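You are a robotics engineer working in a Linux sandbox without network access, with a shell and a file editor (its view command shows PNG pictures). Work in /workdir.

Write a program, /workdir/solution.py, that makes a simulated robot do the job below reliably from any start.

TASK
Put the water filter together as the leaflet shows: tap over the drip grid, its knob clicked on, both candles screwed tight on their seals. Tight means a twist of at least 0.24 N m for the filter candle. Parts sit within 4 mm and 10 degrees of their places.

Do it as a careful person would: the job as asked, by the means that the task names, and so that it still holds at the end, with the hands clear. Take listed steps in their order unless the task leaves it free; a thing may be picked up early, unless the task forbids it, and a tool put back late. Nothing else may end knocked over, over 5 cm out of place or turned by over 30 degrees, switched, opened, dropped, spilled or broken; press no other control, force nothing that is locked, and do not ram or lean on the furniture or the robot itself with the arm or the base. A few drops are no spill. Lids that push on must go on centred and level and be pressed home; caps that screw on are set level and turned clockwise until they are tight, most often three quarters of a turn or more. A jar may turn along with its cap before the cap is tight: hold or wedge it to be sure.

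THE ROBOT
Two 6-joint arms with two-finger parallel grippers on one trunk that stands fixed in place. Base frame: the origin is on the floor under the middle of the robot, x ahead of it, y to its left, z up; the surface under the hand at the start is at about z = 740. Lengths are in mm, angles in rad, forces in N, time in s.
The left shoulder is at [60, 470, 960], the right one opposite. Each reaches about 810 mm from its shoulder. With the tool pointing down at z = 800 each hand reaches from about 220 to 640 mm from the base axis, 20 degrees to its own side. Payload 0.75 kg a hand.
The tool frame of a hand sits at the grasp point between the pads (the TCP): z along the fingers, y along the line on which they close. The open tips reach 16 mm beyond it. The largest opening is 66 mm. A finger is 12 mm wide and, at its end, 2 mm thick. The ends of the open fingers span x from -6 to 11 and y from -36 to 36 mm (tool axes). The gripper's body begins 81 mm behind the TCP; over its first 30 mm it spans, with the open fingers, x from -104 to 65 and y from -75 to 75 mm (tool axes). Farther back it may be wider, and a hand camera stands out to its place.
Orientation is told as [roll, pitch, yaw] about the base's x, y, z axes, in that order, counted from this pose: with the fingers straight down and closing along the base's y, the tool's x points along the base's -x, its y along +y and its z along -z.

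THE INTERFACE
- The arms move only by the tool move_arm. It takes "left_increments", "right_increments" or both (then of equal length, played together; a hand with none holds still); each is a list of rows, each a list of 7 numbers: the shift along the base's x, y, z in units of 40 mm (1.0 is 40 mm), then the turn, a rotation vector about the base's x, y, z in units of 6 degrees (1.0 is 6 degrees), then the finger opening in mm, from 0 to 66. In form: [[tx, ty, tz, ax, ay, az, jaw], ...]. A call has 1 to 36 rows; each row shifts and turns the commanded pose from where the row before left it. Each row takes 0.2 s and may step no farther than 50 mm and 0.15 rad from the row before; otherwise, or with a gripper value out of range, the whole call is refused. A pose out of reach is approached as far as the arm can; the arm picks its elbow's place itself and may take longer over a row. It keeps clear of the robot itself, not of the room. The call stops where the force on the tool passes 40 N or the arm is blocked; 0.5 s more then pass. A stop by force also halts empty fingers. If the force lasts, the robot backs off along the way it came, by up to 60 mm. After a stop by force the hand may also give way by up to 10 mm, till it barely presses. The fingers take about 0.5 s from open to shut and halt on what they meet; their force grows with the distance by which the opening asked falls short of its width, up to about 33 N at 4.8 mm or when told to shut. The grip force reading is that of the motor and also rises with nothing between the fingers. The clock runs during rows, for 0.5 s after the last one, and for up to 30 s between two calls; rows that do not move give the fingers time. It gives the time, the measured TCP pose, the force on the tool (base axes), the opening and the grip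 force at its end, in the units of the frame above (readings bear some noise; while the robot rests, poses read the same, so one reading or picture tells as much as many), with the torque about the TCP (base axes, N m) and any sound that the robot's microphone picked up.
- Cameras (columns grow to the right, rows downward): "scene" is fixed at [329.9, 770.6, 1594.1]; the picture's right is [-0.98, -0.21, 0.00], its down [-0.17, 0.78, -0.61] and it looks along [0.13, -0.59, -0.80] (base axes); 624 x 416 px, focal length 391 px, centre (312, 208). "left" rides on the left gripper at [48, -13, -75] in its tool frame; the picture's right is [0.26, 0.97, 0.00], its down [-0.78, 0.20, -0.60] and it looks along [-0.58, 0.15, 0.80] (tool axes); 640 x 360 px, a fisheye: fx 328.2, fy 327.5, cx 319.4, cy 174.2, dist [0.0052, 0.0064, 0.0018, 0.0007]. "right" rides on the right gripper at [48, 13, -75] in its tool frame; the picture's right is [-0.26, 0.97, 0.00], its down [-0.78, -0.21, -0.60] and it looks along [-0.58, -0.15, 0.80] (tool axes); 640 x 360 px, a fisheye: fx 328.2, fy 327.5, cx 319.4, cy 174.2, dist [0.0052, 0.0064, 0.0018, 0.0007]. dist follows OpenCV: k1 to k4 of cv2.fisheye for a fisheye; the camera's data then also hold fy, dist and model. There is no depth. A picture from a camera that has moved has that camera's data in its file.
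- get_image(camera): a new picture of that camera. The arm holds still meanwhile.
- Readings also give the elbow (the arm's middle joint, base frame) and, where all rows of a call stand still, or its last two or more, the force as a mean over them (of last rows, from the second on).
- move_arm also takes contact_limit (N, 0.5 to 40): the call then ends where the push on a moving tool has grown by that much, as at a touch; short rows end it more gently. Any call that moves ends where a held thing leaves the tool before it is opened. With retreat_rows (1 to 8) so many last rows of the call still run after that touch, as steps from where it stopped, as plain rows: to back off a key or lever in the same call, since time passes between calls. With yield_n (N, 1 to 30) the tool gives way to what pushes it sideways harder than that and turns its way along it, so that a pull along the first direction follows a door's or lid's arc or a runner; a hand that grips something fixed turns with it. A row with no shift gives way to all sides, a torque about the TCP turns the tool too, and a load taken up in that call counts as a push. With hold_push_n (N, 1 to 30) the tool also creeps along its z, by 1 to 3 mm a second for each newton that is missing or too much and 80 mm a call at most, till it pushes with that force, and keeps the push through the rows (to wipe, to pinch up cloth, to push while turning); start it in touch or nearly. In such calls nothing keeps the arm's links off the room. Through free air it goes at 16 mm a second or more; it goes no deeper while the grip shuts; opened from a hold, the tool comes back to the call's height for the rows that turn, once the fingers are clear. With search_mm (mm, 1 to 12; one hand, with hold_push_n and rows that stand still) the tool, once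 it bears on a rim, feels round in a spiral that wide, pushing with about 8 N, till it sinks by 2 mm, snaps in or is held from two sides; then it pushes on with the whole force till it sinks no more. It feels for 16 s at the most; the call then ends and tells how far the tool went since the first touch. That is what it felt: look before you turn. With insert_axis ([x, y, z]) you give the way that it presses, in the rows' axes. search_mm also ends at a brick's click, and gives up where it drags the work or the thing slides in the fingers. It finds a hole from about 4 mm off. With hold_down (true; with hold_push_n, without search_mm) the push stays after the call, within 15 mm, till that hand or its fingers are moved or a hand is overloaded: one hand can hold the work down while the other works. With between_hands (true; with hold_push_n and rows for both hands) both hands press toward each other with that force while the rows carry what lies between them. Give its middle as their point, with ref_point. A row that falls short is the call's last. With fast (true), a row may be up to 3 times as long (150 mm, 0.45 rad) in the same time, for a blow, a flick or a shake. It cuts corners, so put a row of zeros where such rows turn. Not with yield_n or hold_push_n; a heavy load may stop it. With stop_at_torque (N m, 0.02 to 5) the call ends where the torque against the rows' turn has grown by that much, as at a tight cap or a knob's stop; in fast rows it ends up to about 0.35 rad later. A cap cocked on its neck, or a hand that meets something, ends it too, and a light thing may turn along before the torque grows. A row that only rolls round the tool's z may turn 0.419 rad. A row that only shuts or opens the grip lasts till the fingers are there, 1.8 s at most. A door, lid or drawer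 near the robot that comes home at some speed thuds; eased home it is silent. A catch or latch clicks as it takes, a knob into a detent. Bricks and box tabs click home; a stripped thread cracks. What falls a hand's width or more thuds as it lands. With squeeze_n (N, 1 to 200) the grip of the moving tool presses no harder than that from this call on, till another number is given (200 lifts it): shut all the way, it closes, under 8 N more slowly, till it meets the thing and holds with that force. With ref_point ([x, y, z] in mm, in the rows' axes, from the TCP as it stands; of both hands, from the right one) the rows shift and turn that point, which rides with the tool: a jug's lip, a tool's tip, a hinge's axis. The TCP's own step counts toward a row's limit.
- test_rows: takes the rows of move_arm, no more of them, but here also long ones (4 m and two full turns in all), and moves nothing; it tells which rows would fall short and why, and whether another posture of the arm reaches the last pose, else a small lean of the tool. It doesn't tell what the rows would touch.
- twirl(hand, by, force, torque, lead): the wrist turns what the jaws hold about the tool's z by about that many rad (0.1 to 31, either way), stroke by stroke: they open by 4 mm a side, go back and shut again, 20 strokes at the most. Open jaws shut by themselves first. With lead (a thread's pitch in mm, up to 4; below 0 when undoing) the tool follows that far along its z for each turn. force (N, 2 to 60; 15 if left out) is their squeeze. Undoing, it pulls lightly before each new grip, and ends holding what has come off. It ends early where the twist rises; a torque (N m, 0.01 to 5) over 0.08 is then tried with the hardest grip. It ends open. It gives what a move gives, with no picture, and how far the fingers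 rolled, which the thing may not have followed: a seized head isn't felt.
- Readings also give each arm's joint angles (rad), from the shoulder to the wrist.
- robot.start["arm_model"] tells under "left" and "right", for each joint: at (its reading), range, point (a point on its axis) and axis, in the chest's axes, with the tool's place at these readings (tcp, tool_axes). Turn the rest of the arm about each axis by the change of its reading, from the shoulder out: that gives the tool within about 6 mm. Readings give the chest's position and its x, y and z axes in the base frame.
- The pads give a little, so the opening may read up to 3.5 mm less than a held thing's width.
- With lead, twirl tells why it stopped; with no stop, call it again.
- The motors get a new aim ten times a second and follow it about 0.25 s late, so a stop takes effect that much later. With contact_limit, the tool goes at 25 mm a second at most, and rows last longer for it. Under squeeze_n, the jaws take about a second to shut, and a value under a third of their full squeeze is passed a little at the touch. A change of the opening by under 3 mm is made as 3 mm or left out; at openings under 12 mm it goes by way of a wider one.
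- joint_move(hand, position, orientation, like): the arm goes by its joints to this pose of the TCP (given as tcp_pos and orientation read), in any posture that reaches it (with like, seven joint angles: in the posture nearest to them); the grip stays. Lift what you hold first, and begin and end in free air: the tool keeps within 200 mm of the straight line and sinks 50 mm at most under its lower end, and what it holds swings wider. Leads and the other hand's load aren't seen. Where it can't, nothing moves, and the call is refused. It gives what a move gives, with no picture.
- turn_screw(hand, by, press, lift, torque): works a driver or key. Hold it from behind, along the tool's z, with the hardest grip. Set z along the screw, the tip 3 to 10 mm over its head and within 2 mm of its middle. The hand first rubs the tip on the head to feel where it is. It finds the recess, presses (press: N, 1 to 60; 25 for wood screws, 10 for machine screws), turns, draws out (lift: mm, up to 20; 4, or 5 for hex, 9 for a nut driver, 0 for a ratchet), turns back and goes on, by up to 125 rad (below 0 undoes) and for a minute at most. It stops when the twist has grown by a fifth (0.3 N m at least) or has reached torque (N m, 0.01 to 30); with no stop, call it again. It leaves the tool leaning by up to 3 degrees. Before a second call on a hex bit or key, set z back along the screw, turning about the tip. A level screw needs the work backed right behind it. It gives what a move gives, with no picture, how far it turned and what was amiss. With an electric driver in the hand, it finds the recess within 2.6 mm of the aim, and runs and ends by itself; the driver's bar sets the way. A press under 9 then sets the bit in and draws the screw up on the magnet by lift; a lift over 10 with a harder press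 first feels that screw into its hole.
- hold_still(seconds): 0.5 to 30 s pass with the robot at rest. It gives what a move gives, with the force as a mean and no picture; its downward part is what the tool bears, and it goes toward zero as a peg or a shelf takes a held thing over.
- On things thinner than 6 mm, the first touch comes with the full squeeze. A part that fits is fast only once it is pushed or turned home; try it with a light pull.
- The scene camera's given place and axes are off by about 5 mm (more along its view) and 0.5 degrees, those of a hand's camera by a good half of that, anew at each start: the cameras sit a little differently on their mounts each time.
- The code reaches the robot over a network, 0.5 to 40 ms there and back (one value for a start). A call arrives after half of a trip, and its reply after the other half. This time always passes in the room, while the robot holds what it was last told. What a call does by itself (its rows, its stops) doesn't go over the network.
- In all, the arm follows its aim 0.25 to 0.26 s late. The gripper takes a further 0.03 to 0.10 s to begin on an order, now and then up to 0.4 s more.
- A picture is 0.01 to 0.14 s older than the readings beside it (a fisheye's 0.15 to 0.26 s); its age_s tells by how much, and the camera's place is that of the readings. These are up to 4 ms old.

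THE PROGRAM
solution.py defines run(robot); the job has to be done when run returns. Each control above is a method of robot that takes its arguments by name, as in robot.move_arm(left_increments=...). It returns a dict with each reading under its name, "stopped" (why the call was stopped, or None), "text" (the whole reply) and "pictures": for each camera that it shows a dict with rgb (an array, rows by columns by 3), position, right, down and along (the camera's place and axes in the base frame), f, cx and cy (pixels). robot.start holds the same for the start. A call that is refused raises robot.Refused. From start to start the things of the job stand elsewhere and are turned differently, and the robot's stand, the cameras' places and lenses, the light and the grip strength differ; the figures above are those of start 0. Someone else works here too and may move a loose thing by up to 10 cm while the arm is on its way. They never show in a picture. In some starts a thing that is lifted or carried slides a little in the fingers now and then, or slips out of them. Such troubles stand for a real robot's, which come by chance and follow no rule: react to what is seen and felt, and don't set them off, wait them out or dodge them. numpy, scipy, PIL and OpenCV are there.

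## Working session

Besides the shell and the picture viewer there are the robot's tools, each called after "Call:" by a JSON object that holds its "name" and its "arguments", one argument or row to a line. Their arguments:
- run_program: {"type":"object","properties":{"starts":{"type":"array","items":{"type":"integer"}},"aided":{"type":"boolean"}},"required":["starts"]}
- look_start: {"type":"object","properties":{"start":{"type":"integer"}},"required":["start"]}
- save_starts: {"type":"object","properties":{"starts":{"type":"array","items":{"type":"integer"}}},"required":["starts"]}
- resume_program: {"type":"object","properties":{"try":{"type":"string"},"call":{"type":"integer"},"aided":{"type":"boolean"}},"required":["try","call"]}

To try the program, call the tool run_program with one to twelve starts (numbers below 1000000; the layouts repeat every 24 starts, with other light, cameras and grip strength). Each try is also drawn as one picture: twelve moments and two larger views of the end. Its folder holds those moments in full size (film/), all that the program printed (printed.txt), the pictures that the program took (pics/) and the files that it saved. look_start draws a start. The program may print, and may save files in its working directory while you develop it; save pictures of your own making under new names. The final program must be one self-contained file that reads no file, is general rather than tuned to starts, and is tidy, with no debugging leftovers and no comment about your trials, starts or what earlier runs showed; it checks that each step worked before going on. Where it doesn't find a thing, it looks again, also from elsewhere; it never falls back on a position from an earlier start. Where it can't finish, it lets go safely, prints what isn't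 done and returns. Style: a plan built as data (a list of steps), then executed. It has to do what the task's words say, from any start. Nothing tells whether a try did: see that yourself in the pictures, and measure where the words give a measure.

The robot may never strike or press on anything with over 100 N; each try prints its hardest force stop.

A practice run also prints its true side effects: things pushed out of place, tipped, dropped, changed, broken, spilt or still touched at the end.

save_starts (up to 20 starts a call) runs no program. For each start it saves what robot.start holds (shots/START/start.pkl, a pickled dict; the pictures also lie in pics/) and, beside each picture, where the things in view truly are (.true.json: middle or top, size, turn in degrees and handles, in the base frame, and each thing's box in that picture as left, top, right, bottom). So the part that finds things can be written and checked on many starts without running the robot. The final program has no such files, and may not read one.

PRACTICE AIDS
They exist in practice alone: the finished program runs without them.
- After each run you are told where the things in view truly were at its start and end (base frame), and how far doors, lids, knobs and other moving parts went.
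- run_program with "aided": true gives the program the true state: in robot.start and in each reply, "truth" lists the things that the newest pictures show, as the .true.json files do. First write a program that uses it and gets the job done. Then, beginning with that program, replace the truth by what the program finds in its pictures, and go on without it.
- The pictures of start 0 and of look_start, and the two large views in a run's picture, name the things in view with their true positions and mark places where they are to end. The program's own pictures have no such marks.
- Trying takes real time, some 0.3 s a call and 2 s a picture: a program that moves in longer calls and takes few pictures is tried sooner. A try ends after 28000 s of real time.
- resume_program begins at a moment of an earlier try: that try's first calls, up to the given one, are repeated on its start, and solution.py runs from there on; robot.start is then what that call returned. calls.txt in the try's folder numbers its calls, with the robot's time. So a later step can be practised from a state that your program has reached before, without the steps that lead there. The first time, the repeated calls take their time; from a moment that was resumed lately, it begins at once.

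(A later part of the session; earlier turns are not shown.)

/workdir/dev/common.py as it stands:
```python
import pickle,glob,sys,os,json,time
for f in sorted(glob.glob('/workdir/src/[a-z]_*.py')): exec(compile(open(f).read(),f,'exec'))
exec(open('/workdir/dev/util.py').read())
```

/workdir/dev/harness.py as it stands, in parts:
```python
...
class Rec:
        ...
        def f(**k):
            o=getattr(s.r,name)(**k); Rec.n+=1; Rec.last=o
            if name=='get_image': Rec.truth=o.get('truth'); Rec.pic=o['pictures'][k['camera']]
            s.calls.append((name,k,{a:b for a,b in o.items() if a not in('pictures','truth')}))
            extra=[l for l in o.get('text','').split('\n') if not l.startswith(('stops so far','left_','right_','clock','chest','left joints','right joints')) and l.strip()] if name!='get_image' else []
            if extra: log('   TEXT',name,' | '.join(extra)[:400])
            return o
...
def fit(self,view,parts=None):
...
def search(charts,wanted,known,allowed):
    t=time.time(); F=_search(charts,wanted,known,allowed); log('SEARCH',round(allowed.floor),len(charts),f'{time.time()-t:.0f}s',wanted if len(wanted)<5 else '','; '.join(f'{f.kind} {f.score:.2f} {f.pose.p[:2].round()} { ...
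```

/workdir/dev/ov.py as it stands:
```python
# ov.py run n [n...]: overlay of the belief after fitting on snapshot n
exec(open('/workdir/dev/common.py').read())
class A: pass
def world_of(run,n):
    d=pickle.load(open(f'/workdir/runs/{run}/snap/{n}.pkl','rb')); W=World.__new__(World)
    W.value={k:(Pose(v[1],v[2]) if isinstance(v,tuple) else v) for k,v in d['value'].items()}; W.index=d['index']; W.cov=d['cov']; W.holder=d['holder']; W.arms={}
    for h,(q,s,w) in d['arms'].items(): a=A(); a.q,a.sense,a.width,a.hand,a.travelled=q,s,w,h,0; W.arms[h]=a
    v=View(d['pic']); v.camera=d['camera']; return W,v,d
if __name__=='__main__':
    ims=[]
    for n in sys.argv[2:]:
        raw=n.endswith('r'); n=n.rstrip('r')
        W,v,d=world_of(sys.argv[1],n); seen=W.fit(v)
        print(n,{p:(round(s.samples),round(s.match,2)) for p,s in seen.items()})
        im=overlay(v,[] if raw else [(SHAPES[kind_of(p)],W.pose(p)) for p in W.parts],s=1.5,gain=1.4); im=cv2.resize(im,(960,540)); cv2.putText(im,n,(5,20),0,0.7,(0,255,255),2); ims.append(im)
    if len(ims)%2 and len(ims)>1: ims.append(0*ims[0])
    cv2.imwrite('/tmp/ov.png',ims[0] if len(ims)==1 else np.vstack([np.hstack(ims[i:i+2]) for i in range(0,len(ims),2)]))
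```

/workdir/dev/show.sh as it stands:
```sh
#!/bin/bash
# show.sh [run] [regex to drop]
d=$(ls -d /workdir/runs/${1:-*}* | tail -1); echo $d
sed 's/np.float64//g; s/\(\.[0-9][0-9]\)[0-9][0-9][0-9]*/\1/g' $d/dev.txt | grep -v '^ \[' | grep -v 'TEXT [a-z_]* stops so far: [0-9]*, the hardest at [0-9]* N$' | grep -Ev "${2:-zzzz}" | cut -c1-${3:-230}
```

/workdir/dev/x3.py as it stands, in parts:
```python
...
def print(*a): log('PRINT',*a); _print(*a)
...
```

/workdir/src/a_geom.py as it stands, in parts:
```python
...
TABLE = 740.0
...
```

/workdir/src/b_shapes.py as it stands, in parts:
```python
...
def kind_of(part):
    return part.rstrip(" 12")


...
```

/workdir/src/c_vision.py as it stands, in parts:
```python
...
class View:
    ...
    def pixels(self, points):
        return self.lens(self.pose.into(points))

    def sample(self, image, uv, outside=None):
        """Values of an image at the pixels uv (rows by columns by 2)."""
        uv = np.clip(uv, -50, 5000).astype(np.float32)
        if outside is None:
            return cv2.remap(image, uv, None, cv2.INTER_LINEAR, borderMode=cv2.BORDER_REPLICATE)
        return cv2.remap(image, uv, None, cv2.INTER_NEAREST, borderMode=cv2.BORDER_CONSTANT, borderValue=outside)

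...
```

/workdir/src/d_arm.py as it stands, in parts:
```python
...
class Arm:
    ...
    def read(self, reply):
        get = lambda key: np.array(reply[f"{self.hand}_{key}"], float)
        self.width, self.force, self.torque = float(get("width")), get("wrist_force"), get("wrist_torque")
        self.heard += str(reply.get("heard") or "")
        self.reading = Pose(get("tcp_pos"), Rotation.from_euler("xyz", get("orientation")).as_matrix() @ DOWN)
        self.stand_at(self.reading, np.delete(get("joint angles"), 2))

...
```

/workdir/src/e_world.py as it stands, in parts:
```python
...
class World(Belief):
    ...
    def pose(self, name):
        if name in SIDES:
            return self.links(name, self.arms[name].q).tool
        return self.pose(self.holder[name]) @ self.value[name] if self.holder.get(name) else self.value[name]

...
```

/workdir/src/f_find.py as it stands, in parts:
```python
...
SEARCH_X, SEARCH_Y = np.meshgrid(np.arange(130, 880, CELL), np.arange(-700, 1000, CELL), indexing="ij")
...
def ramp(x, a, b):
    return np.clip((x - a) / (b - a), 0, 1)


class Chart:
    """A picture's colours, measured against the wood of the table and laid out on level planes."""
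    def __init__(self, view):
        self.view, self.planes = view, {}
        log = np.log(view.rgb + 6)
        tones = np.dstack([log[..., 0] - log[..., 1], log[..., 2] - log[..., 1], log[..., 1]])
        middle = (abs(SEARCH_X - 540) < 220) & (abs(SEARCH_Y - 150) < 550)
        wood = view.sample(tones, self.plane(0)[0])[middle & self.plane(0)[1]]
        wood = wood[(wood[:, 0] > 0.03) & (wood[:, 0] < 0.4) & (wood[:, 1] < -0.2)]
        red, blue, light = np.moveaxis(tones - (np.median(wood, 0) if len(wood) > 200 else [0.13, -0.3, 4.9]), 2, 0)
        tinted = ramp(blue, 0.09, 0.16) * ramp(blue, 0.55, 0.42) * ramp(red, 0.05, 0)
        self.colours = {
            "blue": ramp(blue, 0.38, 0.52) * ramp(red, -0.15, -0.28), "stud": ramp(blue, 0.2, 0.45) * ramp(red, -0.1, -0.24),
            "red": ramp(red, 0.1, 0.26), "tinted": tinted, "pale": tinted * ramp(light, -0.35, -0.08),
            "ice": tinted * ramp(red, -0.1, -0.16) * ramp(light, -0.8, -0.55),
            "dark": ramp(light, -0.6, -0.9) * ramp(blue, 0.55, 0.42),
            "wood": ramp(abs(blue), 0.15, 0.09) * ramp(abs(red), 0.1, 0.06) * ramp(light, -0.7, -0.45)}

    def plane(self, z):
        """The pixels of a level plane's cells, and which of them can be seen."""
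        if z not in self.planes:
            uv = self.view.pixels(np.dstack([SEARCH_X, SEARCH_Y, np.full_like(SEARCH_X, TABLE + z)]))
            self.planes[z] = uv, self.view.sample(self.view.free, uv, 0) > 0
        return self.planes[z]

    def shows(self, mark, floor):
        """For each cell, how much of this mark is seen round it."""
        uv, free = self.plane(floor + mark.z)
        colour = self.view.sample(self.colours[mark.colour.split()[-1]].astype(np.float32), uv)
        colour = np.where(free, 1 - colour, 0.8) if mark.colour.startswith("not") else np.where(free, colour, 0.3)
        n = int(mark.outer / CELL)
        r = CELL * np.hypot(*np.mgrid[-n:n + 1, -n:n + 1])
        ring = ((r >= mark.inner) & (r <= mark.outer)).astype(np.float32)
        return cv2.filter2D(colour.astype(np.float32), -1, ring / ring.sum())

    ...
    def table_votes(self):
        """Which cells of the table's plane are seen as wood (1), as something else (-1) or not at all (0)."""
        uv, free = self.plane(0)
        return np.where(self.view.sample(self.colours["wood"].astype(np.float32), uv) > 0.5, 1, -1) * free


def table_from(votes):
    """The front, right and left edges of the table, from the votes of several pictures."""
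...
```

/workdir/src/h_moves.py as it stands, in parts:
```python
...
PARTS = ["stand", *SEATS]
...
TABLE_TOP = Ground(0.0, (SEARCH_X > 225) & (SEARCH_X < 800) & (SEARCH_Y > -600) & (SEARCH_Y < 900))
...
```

Call:
{"name": "run_program", "arguments": {
  "starts": [4,10,11,12,13,14,15,16,17,18,19,20],
  "aided": true
}}

```text
start 4: the simulator could not run this start; take another

start 10: the simulator could not run this start; take another

start 11: the simulator could not run this start; take another

start 12: the simulator could not run this start; take another

start 13: the simulator could not run this start; take another

start 14: the simulator could not run this start; take another

start 15: the simulator could not run this start; take another

start 16: the simulator could not run this start; take another

start 17: the simulator could not run this start; take another

start 18: the simulator could not run this start; take another

start 19: the program ran to its end; ended at 1498 s after 511 calls; force stops 0; side effects: none; picture: runs/023_start19/film.png
truly, at the start (base frame, mm): filter stand middle [577.0, 70.0, 776.0], turned -88.0 degrees; drip grid middle [357.0, 178.0, 749.0], turned 86.0 degrees; tap tank middle [649.0, 345.0, 799.0], turned -90.0 degrees; stone cage middle [451.0, 294.0, 774.0], turned 66.0 degrees; middle dish middle [430.0, 462.0, 756.0], turned 84.0 degrees; carbon cartridge middle [712.0, 491.0, 765.0], turned 123.0 degrees; candle tank middle [667.0, -153.0, 788.0], turned -91.0 degrees; filter lid middle [424.0, -300.0, 762.0], turned 78.0 degrees; rubber seal middle [387.0, -20.0, 744.0], turned 100.0 degrees; rubber seal middle [419.0, -143.0, 744.0], turned 95.0 degrees; tap knob middle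 [367.0, 284.0, 749.0], turned 108.0 degrees; filter candle middle [515.0, -119.0, 776.0], turned 82.0 degrees; filter candle middle [613.0, -345.0, 776.0], turned 56.0 degrees
truly, at the end (base frame, mm): filter stand middle [344.0, -133.0, 776.0], turned -90.0 degrees; drip grid middle [249.0, -133.0, 755.0], turned 82.0 degrees; tap tank middle [352.0, -132.0, 861.0], turned -89.0 degrees; stone cage middle [377.0, -132.0, 848.0], turned 69.0 degrees; middle dish middle [378.0, -130.0, 928.0], turned -65.0 degrees; carbon cartridge middle [378.0, -130.0, 909.0], turned 109.0 degrees; candle tank middle [378.0, -130.0, 983.0], turned -86.0 degrees; filter lid middle [378.0, -130.0, 1045.0], turned 76.0 degrees; rubber seal middle [380.0, -171.0, 951.0], turned 174.0 degrees; tap knob middle [250.0, -135.0, 859.0], turned 150.0 degrees; filter candle middle [375.0, -88.0, 992.0], turned 91.0 degrees; filter candle middle [381.0, -172.0, 992.0], turned 82.0 degrees
Trouble in 'hang the cartridge in the dish': the cartridge is not where it was

start 20: the program did not end by itself; ended at 33 s after 18 calls; force stops 0; side effects: none; picture: runs/023_start20/film.png
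truly, at the start (base frame, mm): filter stand middle [560.0, 122.0, 776.0], turned -97.0 degrees; drip grid middle [368.0, 223.0, 749.0], turned 100.0 degrees; tap tank middle [662.0, 342.0, 799.0], turned -89.0 degrees; stone cage middle [466.0, 297.0, 774.0], turned 120.0 degrees; middle dish middle [425.0, 505.0, 756.0], turned 88.0 degrees; carbon cartridge middle [603.0, 487.0, 765.0], turned 121.0 degrees; candle tank middle [650.0, -147.0, 788.0], turned -86.0 degrees; filter lid middle [425.0, -255.0, 762.0], turned 92.0 degrees; rubber seal middle [343.0, 55.0, 744.0], turned 64.0 degrees; rubber seal middle [335.0, -101.0, 744.0], turned 123.0 degrees; tap knob middle [393.0, 371.0, 749.0], turned 61.0 degrees; filter candle middle [494.0, -72.0, 776.0], turned 112.0 degrees; filter candle middle [592.0, -345.0, 776.0], turned 55.0 degrees
truly, at the end (base frame, mm): filter stand middle [560.0, 122.0, 776.0], turned -97.0 degrees; drip grid middle [368.0, 223.0, 749.0], turned 100.0 degrees; tap tank middle [662.0, 342.0, 799.0], turned -89.0 degrees; stone cage middle [466.0, 297.0, 774.0], turned 120.0 degrees; middle dish middle [425.0, 505.0, 756.0], turned 88.0 degrees; carbon cartridge middle [603.0, 487.0, 765.0], turned 121.0 degrees; candle tank middle [650.0, -147.0, 788.0], turned -86.0 degrees; filter lid middle [425.0, -255.0, 762.0], turned 92.0 degrees; rubber seal middle [343.0, 55.0, 744.0], turned 64.0 degrees; rubber seal middle [335.0, -101.0, 744.0], turned 123.0 degrees; tap knob middle [393.0, 371.0, 749.0], turned 61.0 degrees; filter candle middle [494.0, -72.0, 776.0], turned 112.0 degrees; filter candle middle [592.0, -345.0, 776.0], turned 55.0 degrees
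```

```bash
cd /workdir; free -m; df -h /workdir /tmp | cat; ls -d runs/023*; for d in runs/023*; do echo $d $(ls $d | tr '\n' ' '); tail -n 2 $d/dev.txt 2>/dev/null | cut -c1-200; cat $d/printed.txt 2>/dev/null | tail -3 | cut -c1-300; done; cat /sys/fs/cgroup/memory.max /sys/fs/cgroup/memory.peak /sys/fs/cgroup/memory.events 2>/dev/null; ps aux --sort=-rss | head -8 | cut -c1-200
```

```text
               total        used        free      shared  buff/cache   available
Mem:            3984         263        3824          13          41        3721
Swap:              0           0           0
Filesystem      Size  Used Avail Use% Mounted on
/dev/vda        252G  3.7G   78G   5% /
/dev/vda        252G  3.7G   78G   5% /
runs/023_start10
runs/023_start11
runs/023_start12
runs/023_start13
runs/023_start14
runs/023_start15
runs/023_start16
runs/023_start17
runs/023_start18
runs/023_start19
runs/023_start20
runs/023_start4
runs/023_start10 dev.txt pics printed.txt snap solution.py
  56 #17   look7 right [0.3 0.6 0.2] [ 3. -2. -0.] stand:122/0.45 m0.3 e0.3,-2.1,-0.0 y119.6
  60 #18   look8 s [-2.7  3.   6.9] [ 1.  2. -1.] dish:89/0.50 m1.0 e1.8,-0.5,-0.0; stand:67/0.54 m0.7 e0.6,-2.8,-0.0 y119.6
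runs/023_start11 dev.txt pics printed.txt snap solution.py
  41 #17   look7 right [-0.9  1.5 -1.7] [-3.  8.  6.] stand:90/0.65 m0.1 e7.6,-0.9,-0.0 y-0.9
  43 #18   look8 s [-2.5 11.7  3.7] [-11.  -4.   2.] stand:132/0.58/a16 m1.5 e8.2,-2.2,-0.0 y-0.7; lid:46/0.49 m1.2 e12.0,749.5,0.0
runs/023_start12 dev.txt pics printed.txt snap solution.py
  57 #17   look7 right [-0.3  0.8 -1.1] [1. 2. 1.] stand:107/0.45 m0.1 e-2.7,-3.8,0.0 y104.9
  61 #18   look8 s [0.6 1.7 5.3] [ 2. -0.  3.] stand:76/0.57 m0.3 e-2.8,-4.0,0.0 y104.9
runs/023_start13 dev.txt pics printed.txt snap solution.py
  61 #17   look7 right [ 0.6  0.2 -0.4] [-0. -1. -1.] stand:126/0.49 m0.2 e-5.3,-3.3,-0.0 y122.2
  66 #18   look8 s [-0.5 -4.4  3.5] [  7. -11.  -0.] dish:103/0.56 m0.8 e-5.6,-0.8,0.0; stand:73/0.57 m0.4 e-5.2,-2.9,-0.1 y122.2
runs/023_start14 dev.txt pics printed.txt snap solution.py
  58 #17   look7 right [ 0.2  0.1 -1.8] [-4.  4. -2.] 
  61 #18   look8 s [0.8 1.1 3.8] [ 3. -1.  2.] stand:130/0.62/a27 m0.2 e-2.4,0.3,-0.0 y-0.9
runs/023_start15 dev.txt pics printed.txt snap solution.py
  42 #17   look7 right [0. 0. 0.] [0. 0. 0.] 
  44 #18   look8 s [-5.4  2.8  3.2] [-4. -6. -3.] dish:136/0.54 m2.4 e7.5,-1.6,-0.0
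runs/023_start16 dev.txt pics printed.txt snap solution.py
  43 #17   look7 right [0. 0. 0.] [0. 0. 0.] 
  46 #18   look8 s [-6.8  4.9  4.3] [-5. -6. -4.] dish:137/0.55 m3.2 e8.3,-2.9,-0.0
runs/023_start17 dev.txt pics printed.txt snap solution.py
  41 #17   look7 right [0. 0. 0.] [0. 0. 0.] 
  43 #18   look8 s [-0.1  2.9  3.3] [ 0. -1.  1.] dish:141/0.57 m0.8 e0.5,0.5,-0.0
runs/023_start18 dev.txt pics printed.txt snap solution.py
  41 #17   look7 right [0. 0. 0.] [0. 0. 0.] 
  44 #18   look8 s [-0.1 -0.3  1.6] [-0. -0. -0.] 
runs/023_start19 calls.txt dev.txt film film.png pics printed.txt snap solution.py state
3166 #511    TRUE filter candle [375.0, -88.0, 992.0] 91.0 0 [956.0, 1028.0]
3166 #511    TRUE filter candle [381.0, -172.0, 992.0] 82.0 0 [956.0, 1028.0]
Trouble in 'hang the cartridge in the dish': the cartridge is not where it was
runs/023_start20 calls.txt dev.txt film film.png pics printed.txt snap solution.py
  37 #17   look7 right [0. 0. 0.] [0. 0. 0.] 
  40 #18   look8 s [-1.4  0.4 -3.3] [-2.  3. -2.] dish:141/0.58 m0.6 e6.0,-0.8,-0.0
runs/023_start4 dev.txt pics printed.txt snap solution.py
  60 #17   look7 right [-0.3  1.2 -0.1] [3. 1. 2.] lid:110/0.81 m0.4 e1.9,3.3,-0.0; stand:80/0.67 m0.2 e0.4,4.8,0.0 y0.3
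  64 #18   look8 s [-2.3  0.7  6.4] [-1. -0.  1.] stand:91/0.62/a14 m0.5 e0.7,4.4,0.0 y0.2; dish:64/0.46 m1.1 e-2.6,4.1,0.0
USER       PID %CPU %MEM    VSZ   RSS TTY      STAT START   TIME COMMAND
root         1  0.9  0.3  68288 14188 ?        S<Ll 10:00   4:18 /process_api --firecracker-init --addr 0.0.0.0:2024 --max-ws-buffer-size 32768 --block-local-connections --log-vsock-port 5002 --contro
agent    31128 50.0  0.1   7112  4240 ?        R    17:20   0:00 ps aux --sort=-rss
agent    31130  0.0  0.0   7696  3408 ?        S    17:20   0:00 cut -c1-200
agent    31023  0.0  0.0   6044  3356 ?        S    17:20   0:00 bash /dev/fd/3
agent      447  0.0  0.0   6044  3344 ?        Ss   10:00   0:01 bash /dev/fd/3
agent    31129  0.0  0.0   7696  3228 ?        S    17:20   0:00 head -8
```

```bash
cd /workdir && dmesg 2>&1 | grep -i -E "oom|killed" | tail -5; cat > dev/mem.py <<'E'
__name__='x'; exec(open('/workdir/dev/ov.py').read())
import resource
rss=lambda:resource.getrusage(resource.RUSAGE_SELF).ru_maxrss//1024
print('base',rss())
for run in sys.argv[1:]:
    charts=[]
    for n in range(2,9):
        W,v,d=world_of(run,n); W.fit(v); charts.append(v)
    print('fits',rss()); t=time.time(); charts=[Chart(v) for v in charts]; print('charts',rss())
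    tab=table_from([c.table_votes() for c in charts]); F=search(charts,[kind_of(p) for p in PARTS],[],TABLE_TOP); print('search',rss(),round(time.time()-t),'s',tab)
    print(run,len(F),'; '.join(f'{f.kind} {f.score:.2f} {f.pose.p[:2].round()} {f.pose.yaw:.2f}' for f in F))
E
OMP_NUM_THREADS=1 python3 dev/mem.py 023_start10
```

```text
base 94
fits 132
charts 205
search 557 32 s Table(front=286.0, right=-556.0, left=749.0)
023_start10 13 stand 0.61 [624.  81.] 2.99; tap tank 0.50 [695. 317.] -3.12; dish 0.60 [428. 506.] -0.00; candle tank 0.66 [ 660. -151.] 1.38; lid 0.76 [ 405. -230.] 0.00; grid 0.73 [379.  72.] -0.00; knob 0.68 [385. 214.] -0.00; cage 0.73 [467. 287.] 0.00; cartridge 0.66 [614. 514.] 0.00; seal 0.72 [408. -22.] 0.00; seal 0.66 [347.  -9.] 0.00; candle 0.74 [ 602. -315.] 0.00; candle 0.72 [478. -92.] 0.00
```

```bash
cd /workdir && dev/show.sh 023_start19 zzz 200 | grep -E "STEP|FAULT|PRINT|heard|stopped|STUDY|SEEK" | cut -c1-130; dev/show.sh 023_start19 zzz 160 | grep -E "roll|TIGHTEN" | awk '{ if ($3=="TIGHTEN") printf "\n"; else { gsub(/\[/," "); gsub(/\]/," "); printf "%s:%s ", $4, $12 } }'; echo; dev/show.sh 023_start19 zzz 330 | grep -B8 -A12 "PRINT Trouble"
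```

```text
   0 #0 STEP 0 find the parts clock 
1037 #18 STEP 1 lay the drip grid in the tray clock 
1040 #19 SEEK ['stand']
1121 #39 STUDY grid left
1124 #40 FAULT grid 0.22 [ 1.  -1.2] tilt 0.006 yaw 177.6
1124 #40 STEP 2 draw the stand within reach of both hands clock 
1427 #129 STUDY stand left
1436 #131 STEP 3 set the tap tank on the stand, its tap over the grid clock 
1519 #151 STUDY tap tank left
1525 #153 FAULT tap tank 0.41 [ 1.9 -0.3] tilt 0.004 yaw -1.0
1525 #153 STEP 4 click the knob on the tap clock 
1624 #178    TEXT move_arm heard: snap
1643 #184 STEP 5 set the stone cage in the tap tank clock 
1717 #206 STUDY cage right
1720 #207 FAULT cage 0.50 [ 1.2 -0.5] tilt 0.028 yaw 179.8
1720 #207 STEP 6 set the middle dish on the tap tank clock 
1819 #229 STUDY dish left
1827 #231 FAULT dish 0.35 [ 1.6 -1.2] tilt 0.004 yaw 29.0
1827 #231 STEP 7 hang the cartridge in the dish clock 
1841 #234 PRINT Trouble in 'hang the cartridge in the dish': the cartridge is not where it was
1861 #241 SEEK ['cartridge']
1874 #244 STUDY dish right
1986 #271 STUDY cartridge left
1989 #272 FAULT cartridge 0.32 [ 1.5 -0.8] tilt 0.006 yaw 164.6
1989 #272 STEP 8 set the candle tank on the dish clock 
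2074 #291 STUDY candle tank right
2107 #299 FAULT candle tank 0.29 [ 1.3 -0.1] tilt 0.002 yaw -86.6
2107 #299 STEP 9 put a seal on the first stud clock 
2200 #322 STUDY seal 1 right
2203 #323 FAULT seal 1 0.22 [ 1.  -0.4] tilt 0.010 yaw -135.1
2203 #323 STEP 10 put a seal on the second stud clock 
2308 #345 STUDY seal 2 right
2312 #346 FAULT seal 2 0.11 [ 0.5 -0.6] tilt 0.006 yaw -105.1
2312 #346 STEP 11 set a candle on the first stud clock 
2393 #364 STUDY candle 1 right
2396 #365 FAULT candle 1 0.28 [ 0.6 10.2] tilt 0.002 yaw -164.4
2396 #365 STEP 12 screw the first candle tight clock 
2677 #416 STEP 13 set a candle on the second stud clock 
2745 #433 STUDY candle 2 right
2749 #434 FAULT candle 2 0.12 [0.3 9.6] tilt 0.004 yaw -150.1
2749 #434 STEP 14 screw the second candle tight clock 
3028 #485 STEP 15 put the lid on clock 
3143 #505 STUDY lid right
3152 #507 FAULT lid 0.46 [1.  1.6] tilt 0.001 yaw 179.1
3152 #507 STEP 16 take the hands away clock 
5.60:0.04 -5.60:0.05 5.60:0. -5.60:-0.01 2.75:0. 1.65:0.05 0.99:0.08 0.22:0.1 -5.60:-0.01 0.51:0.01 0.30:0.07 0.18:0.05 0.11:0.03 0.08:0.07 0.08:0.1 0.08:0.08 0.08:0.08 0.08:0.08 0.08:0.08 0.08:0.09 0.08:0.1 0.08:0.11 0.08:0.03 0.08:0.08 0.08:0.07 0.08:0.18 0.08:0.47 5.60:0.09 -5.60:0. 5.60:0.06 -5.60:0. 2.75:0.06 1.65:0.08 0.99:0.05 0.22:0.05 -5.60:0. 0.51:0.02 0.30:0.07 0.18:0.07 0.11:0.07 0.08:0.09 0.08:0.04 0.08:0.07 0.08:0.06 0.08:0.12 0.08:0.08 0.08:0.07 0.08:0.07 0.08:0.05 0.08:0.04 0.08:0.08 0.08:0.04 0.08:0.16 0.08:0.38 0.04:0.63 
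1827 #231 === STATE 231 before step 7
1827 #231 STEP 7 hang the cartridge in the dish clock 
1831 #232   look62 s [-0.   0.   0.1] [ 0. -0. -0.] dish:95/0.60 m0.1 e-2.6,-0.1,0.2; stand:93/0.60/a12 m0.0 e-2.4,0.5,0.4 y0.2; tap tank:34/0.41 m0.1 e-1.1,0.6,0.3 y-1.7; cage:21/0.69 m0.2 e-1.8,0.0,0.1; knob:13/0.73 m2.1 e-2.7,4.1,0.6; grid:10/0.73 m0.6 e-1.9,-0.1,0.1
1831 #232 INSERT cartridge
1832 #232 PICK cartridge Grasp(hand='left', bearing=4.18, side=1, lean=0.65)
1838 #233   mv l 24 [706 489 828] err [ 0.3 -1.5 -0.8] [ 2  4 -7 -2  6 -1] F [ 4  1 -1] w 66.0  
1841 #234   look63 left [0. 0. 0.] [0. 0. 0.] cartridge:98/0.04 m0.0 e49.0,-45.9,-0.0
1841 #234   look64 left [0. 0. 0.] [0. 0. 0.] cartridge:98/0.04 m0.0 e49.0,-45.9,-0.0
1841 #234 PRINT Trouble in 'hang the cartridge in the dish': the cartridge is not where it was
1841 #234 EMPTY_HANDS
1851 #238   mv l 9 [708 488 899] err [-0.4  0.  -2.9] [ 0  3  2 -1 -2 -2] F [22  4 -1] w 66.0  
1856 #239   mv l 16 [ 331  472 1010] err [-0.4  0.2  2.2] [  0 -15   7   0 -10   2] F [-4  1 -1] w 66.0  
1861 #241   look65 s [ 0. -0.  0.] [ 0.  0. -0.] cartridge:28/0.12 m0.0 e49.0,-45.9,-0.0; stand:13/0.62/a8 m0.0 e-2.4,0.5,0.4 y0.2; grid:5/0.80 m0.0 e-1.9,-0.1,0.1
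1861 #241 SEEK ['cartridge']
1861 #241    TRUE carbon cartridge [662.0, 537.0, 765.0] 123.0 0 [740.0, 791.0]
1866 #242   mv l 12 [575 464 995] err [0.8 0.1 1.7] [ 1  1 -8 -2  4  3] F [5 0 2] w 66.0  
1869 #243   look66 left [0. 0. 0.] [0. 0. 0.] 
1872 #244   look67 s [-0. -0. -0.] [ 0. -0. -0.] dish:42/0.54 m0.1 e-2.5,-0.2,0.2
1874 #244 SEARCH 0 2 1s ['cartridge'] cartridge 0.68 [662. 536.] 0.00
1874 #244 STUDY dish right
1878 #245   mv l 12 [ 331  472 1010] err [-0.5  0.1  0.8] [ 0 -6  2  0 -2 -2] F [-3  1 -2] w 66.0  
```

```bash
cd /workdir && python3 - <<'E'
def sub(p,*pairs):
    s=open(p).read()
    for a,b in pairs:
        assert s.count(a)==1,(p,a,s.count(a)); s=s.replace(a,b)
    open(p,'w').write(s)
sub('src/f_find.py',
("        self.view, self.planes = view, {}\n","        self.view = view\n"),
('''        wood = view.sample(tones, self.plane(0)[0])[middle & self.plane(0)[1]]
''','''        uv, free = self.plane(0)
        wood = view.sample(tones, uv)[middle & free]
'''),
("        self.colours = {\n","        colours = {\n"),
('''ramp(light, -0.7, -0.45)}
''','''ramp(light, -0.7, -0.45)}
        self.colours = {name: (255 * share).astype(np.uint8) for name, share in colours.items()}
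'''),
('''        if z not in self.planes:
            uv = self.view.pixels(np.dstack([SEARCH_X, SEARCH_Y, np.full_like(SEARCH_X, TABLE + z)]))
            self.planes[z] = uv, self.view.sample(self.view.free, uv, 0) > 0
        return self.planes[z]
''','''        uv = self.view.pixels(np.dstack([SEARCH_X, SEARCH_Y, np.full_like(SEARCH_X, TABLE + z)]))
        return uv, self.view.sample(self.view.free, uv, 0) > 0
'''),
("self.view.sample(self.colours[mark.colour.split()[-1]].astype(np.float32), uv)","self.view.sample(self.colours[mark.colour.split()[-1]], uv) / 255"),
('''self.view.sample(self.colours["wood"].astype(np.float32), uv) > 0.5''','''self.view.sample(self.colours["wood"], uv) > 127'''))
E
OMP_NUM_THREADS=1 python3 dev/mem.py 023_start10 023_start12 023_start13 023_start19 &
dev/show.sh 023_start19 zzz 420 | awk '$2=="#18"||$2=="#19"||$2=="#20"||$2=="#21"||$2=="#22"' ; dev/show.sh 023_start19 zzz 330 | awk '$2>="#291" && $2<="#299" && length($2)==4' | grep -v TRUE; wait
```

```text
  43 #18   look8 s [-0.5  3.2  9.2] [-4. -2.  1.] dish:141/0.64 m1.0 e-2.7,0.5,-0.0
1037 #18 SEARCH 0 7 993s  stand 0.59 [626.  82.] -3.05; tap tank 0.56 [682. 348.] -3.10; dish 0.60 [424. 466.] 0.00; candle tank 0.60 [ 662. -155.] 1.55; lid 0.75 [ 417. -302.] 0.00; grid 0.71 [365. 178.] -0.00; knob 0.67 [369. 285.] -0.00; cage 0.70 [448. 296.] -0.00; cartridge 0.58 [712. 497.] -0.00; seal 0.65 [ 418. -143.] 0.00; seal 0.50 [385. -20.] -0.00; candle 0.55 [ 510. -122.] 0.00; candle 0.63 [ 608. -347.]
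1037 #18 === STATE 18 before step 1
1037 #18 table Table(front=286.0, right=-550.0, left=752.0)
1037 #18 STEP 1 lay the drip grid in the tray clock 
1040 #19   look9 s [2.4 0.9 3.6] [ 3.  2. -1.] tap tank:150/0.61/a19 m8.4 e-1.3,0.5,-0.0 y-0.1; dish:141/0.63 m1.9 e-2.0,2.2,-0.0; candle tank:50/0.63 m3.8 e-1.1,-1.1,0.0; stand:38/0.16 m0.0 e14.7,10.7,0.0 y3.0; cage:29/0.77 m0.6 e-2.4,1.8,-0.0; cartridge:28/0.73 m4.4 e-1.5,1.7,0.0; candle 2:8/0.86 m1.7 e-3.0,-1.4,-0.0
1040 #19 SEEK ['stand']
1040 #19    TRUE filter stand [577.0, 70.0, 776.0] -88.0 0 [740.0, 812.0]
1043 #20   mv r 9 [ 337 -467 1011] err [-0.2 -1.9 -4.3] [-7 10  5  0 -3 -5] F [ 2 -2 -1] w 66.0  
1049 #22   mv l 14 [465 160 973] err [-0.1 -0.9  0.5] [ 2  2 -5 -2  3  1] F [ 9 -7  5] w 66.0  
2074 #291   mv r 6 [ 290 -117 1073] err [-1.  -0.6  1.2] [ 3 -4  0 -4  2  6] F [5 4 5] w 11.4  
2074 #291 STUDY candle tank right
2078 #292   mv r 9 [ 336 -171 1164] err [-0.9  0.6  0.3] [ 2  4 -8  2  8 -1] F [-6 -6 -9] w 65.8  
2082 #293   look79 right [ 0.1  0.4 -0.5] [-1.  1.  1.] candle tank:315/0.63 m1.3 e-1.9,-0.8,-0.2; dish:276/0.57 m0.9 e-2.4,-0.0,0.0; cartridge:51/0.35 m1.2 e-2.2,-0.3,0.1; stand:9/0.47 m0.4 e-1.7,0.6,0.4 y0.3
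2088 #294   mv r 12 [ 233  -72 1168] err [ 0.1  1.3 -0.5] [-1  3 -4  5 -2 -3] F [ 2 10  8] w 65.8  
2091 #295   look80 right [-0.1  1.3 -0.5] [ 1. -4.  4.] candle tank:355/0.64/a11 m0.7 e-1.6,-0.8,0.5; dish:207/0.53 m0.5 e-1.9,0.1,0.1; cartridge:36/0.20 m0.5 e-1.8,-0.2,0.1; stand:18/0.46 m0.6 e-1.7,-0.0,0.5 y0.3
2097 #296   mv r 18 [ 333 -467 1013] err [-2.8  0.4 -0.9] [ 2 -8 10 -1  0  2] F [-4  1 -4] w 65.8  
2103 #298   mv l 18 [ 312   25 1126] err [-0.9 -0.   0.4] [ 3  2 -7 -6 10  4] F [ -8  10 -10] w 66.0  
2107 #299   look81 left [0.1 0.2 0.5] [-2. -0.  1.] candle tank:371/0.55/a27 m0.1 e-1.7,-0.9,0.5; dish:216/0.51 m0.1 e-1.9,0.0,0.1; cartridge:43/0.11 m0.0 e-1.8,-0.2,0.1
2107 #299 FAULT candle tank 0.29 [ 1.3 -0.1] tilt 0.002 yaw -86.6
2107 #299 === STATE 299 before step 9
2107 #299 STEP 9 put a seal on the first stud clock 
base 94
fits 132
charts 162
search 180 37 s Table(front=286.0, right=-556.0, left=749.0)
023_start10 13 stand 0.61 [624.  81.] 2.99; tap tank 0.50 [695. 317.] -3.12; dish 0.60 [428. 506.] -0.00; candle tank 0.66 [ 660. -151.] 1.38; lid 0.76 [ 405. -230.] 0.00; grid 0.73 [379.  72.] -0.00; knob 0.68 [385. 214.] -0.00; cage 0.73 [467. 287.] 0.00; cartridge 0.66 [614. 514.] 0.00; seal 0.72 [408. -22.] 0.00; seal 0.66 [347.  -9.] 0.00; candle 0.72 [478. -92.] 0.00; candle 0.74 [ 602. -315.] 0.00
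fits 180
charts 180
search 181 41 s Table(front=283.0, right=-559.0, left=746.0)
023_start12 13 stand 0.61 [629. 105.] -2.91; tap tank 0.55 [679. 329.] 3.08; dish 0.60 [414. 500.] -0.00; candle tank 0.66 [ 659. -153.] 1.70; lid 0.75 [ 437. -283.] 0.00; grid 0.71 [378. 173.] 0.00; knob 0.66 [395. 264.] -0.00; cage 0.72 [480. 314.] -0.00; cartridge 0.66 [622. 478.] 0.00; seal 0.76 [385.  72.] -0.00; seal 0.71 [361. -52.] -0.00; candle 0.72 [ 575. -303.] -0.00; candle 0.69 [466. -95.] -0.00
fits 181
charts 181
search 181 37 s Table(front=280.0, right=-559.0, left=749.0)
023_start13 13 stand 0.61 [642.  92.] 2.97; tap tank 0.51 [673. 332.] 3.11; dish 0.60 [394. 457.] -0.00; candle tank 0.65 [ 673. -162.] 1.50; lid 0.75 [ 440. -291.] 0.00; grid 0.73 [347. 113.] -0.00; knob 0.68 [349. 221.] -0.00; cage 0.70 [478. 286.] -0.00; cartridge 0.67 [553. 526.] 0.00; seal 0.76 [362.  25.] -0.00; seal 0.70 [389. -53.] -0.00; candle 0.71 [ 593. -318.] 0.00; candle 0.68 [474. -96.] 0.00
fits 181
charts 181
search 184 33 s Table(front=286.0, right=-550.0, left=752.0)
023_start19 13 stand 0.59 [626.  82.] -3.05; tap tank 0.56 [682. 348.] -3.10; dish 0.60 [424. 466.] 0.00; candle tank 0.60 [ 662. -155.] 1.55; lid 0.75 [ 417. -302.] 0.00; grid 0.71 [365. 178.] -0.00; knob 0.67 [369. 285.] -0.00; cage 0.70 [448. 296.] -0.00; cartridge 0.58 [712. 497.] -0.00; seal 0.65 [ 418. -143.] 0.00; seal 0.50 [385. -20.] -0.00; candle 0.55 [ 510. -122.] 0.00; candle 0.63 [ 608. -347.] -0.00
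```

```bash
cd /workdir && OMP_NUM_THREADS=1 python3 dev/ov.py 023_start19 1 65 79 80
```

```text
1 {}
65 {'candle tank': (59, np.float64(0.63)), 'cartridge': (28, np.float64(0.12)), 'stand': (13, np.float64(0.62)), 'candle 2': (12, np.float64(0.77)), 'grid': (5, np.float64(0.8))}
79 {'candle tank': (315, np.float64(0.63)), 'dish': (276, np.float64(0.57)), 'cartridge': (51, np.float64(0.35)), 'candle 2': (38, np.float64(0.7)), 'candle 1': (32, np.float64(0.61)), 'lid': (28, np.float64(0.87)), 'seal 1': (20, np.float64(0.84)), 'stand': (9, np.float64(0.47))}
80 {'candle tank': (355, np.float64(0.64)), 'dish': (207, np.float64(0.53)), 'lid': (59, np.float64(0.74)), 'cartridge': (36, np.float64(0.2)), 'seal 2': (25, np.float64(0.69)), 'candle 2': (22, np.float64(0.6)), 'stand': (18, np.float64(0.46)), 'seal 1': (16, np.float64(0.51))}
```

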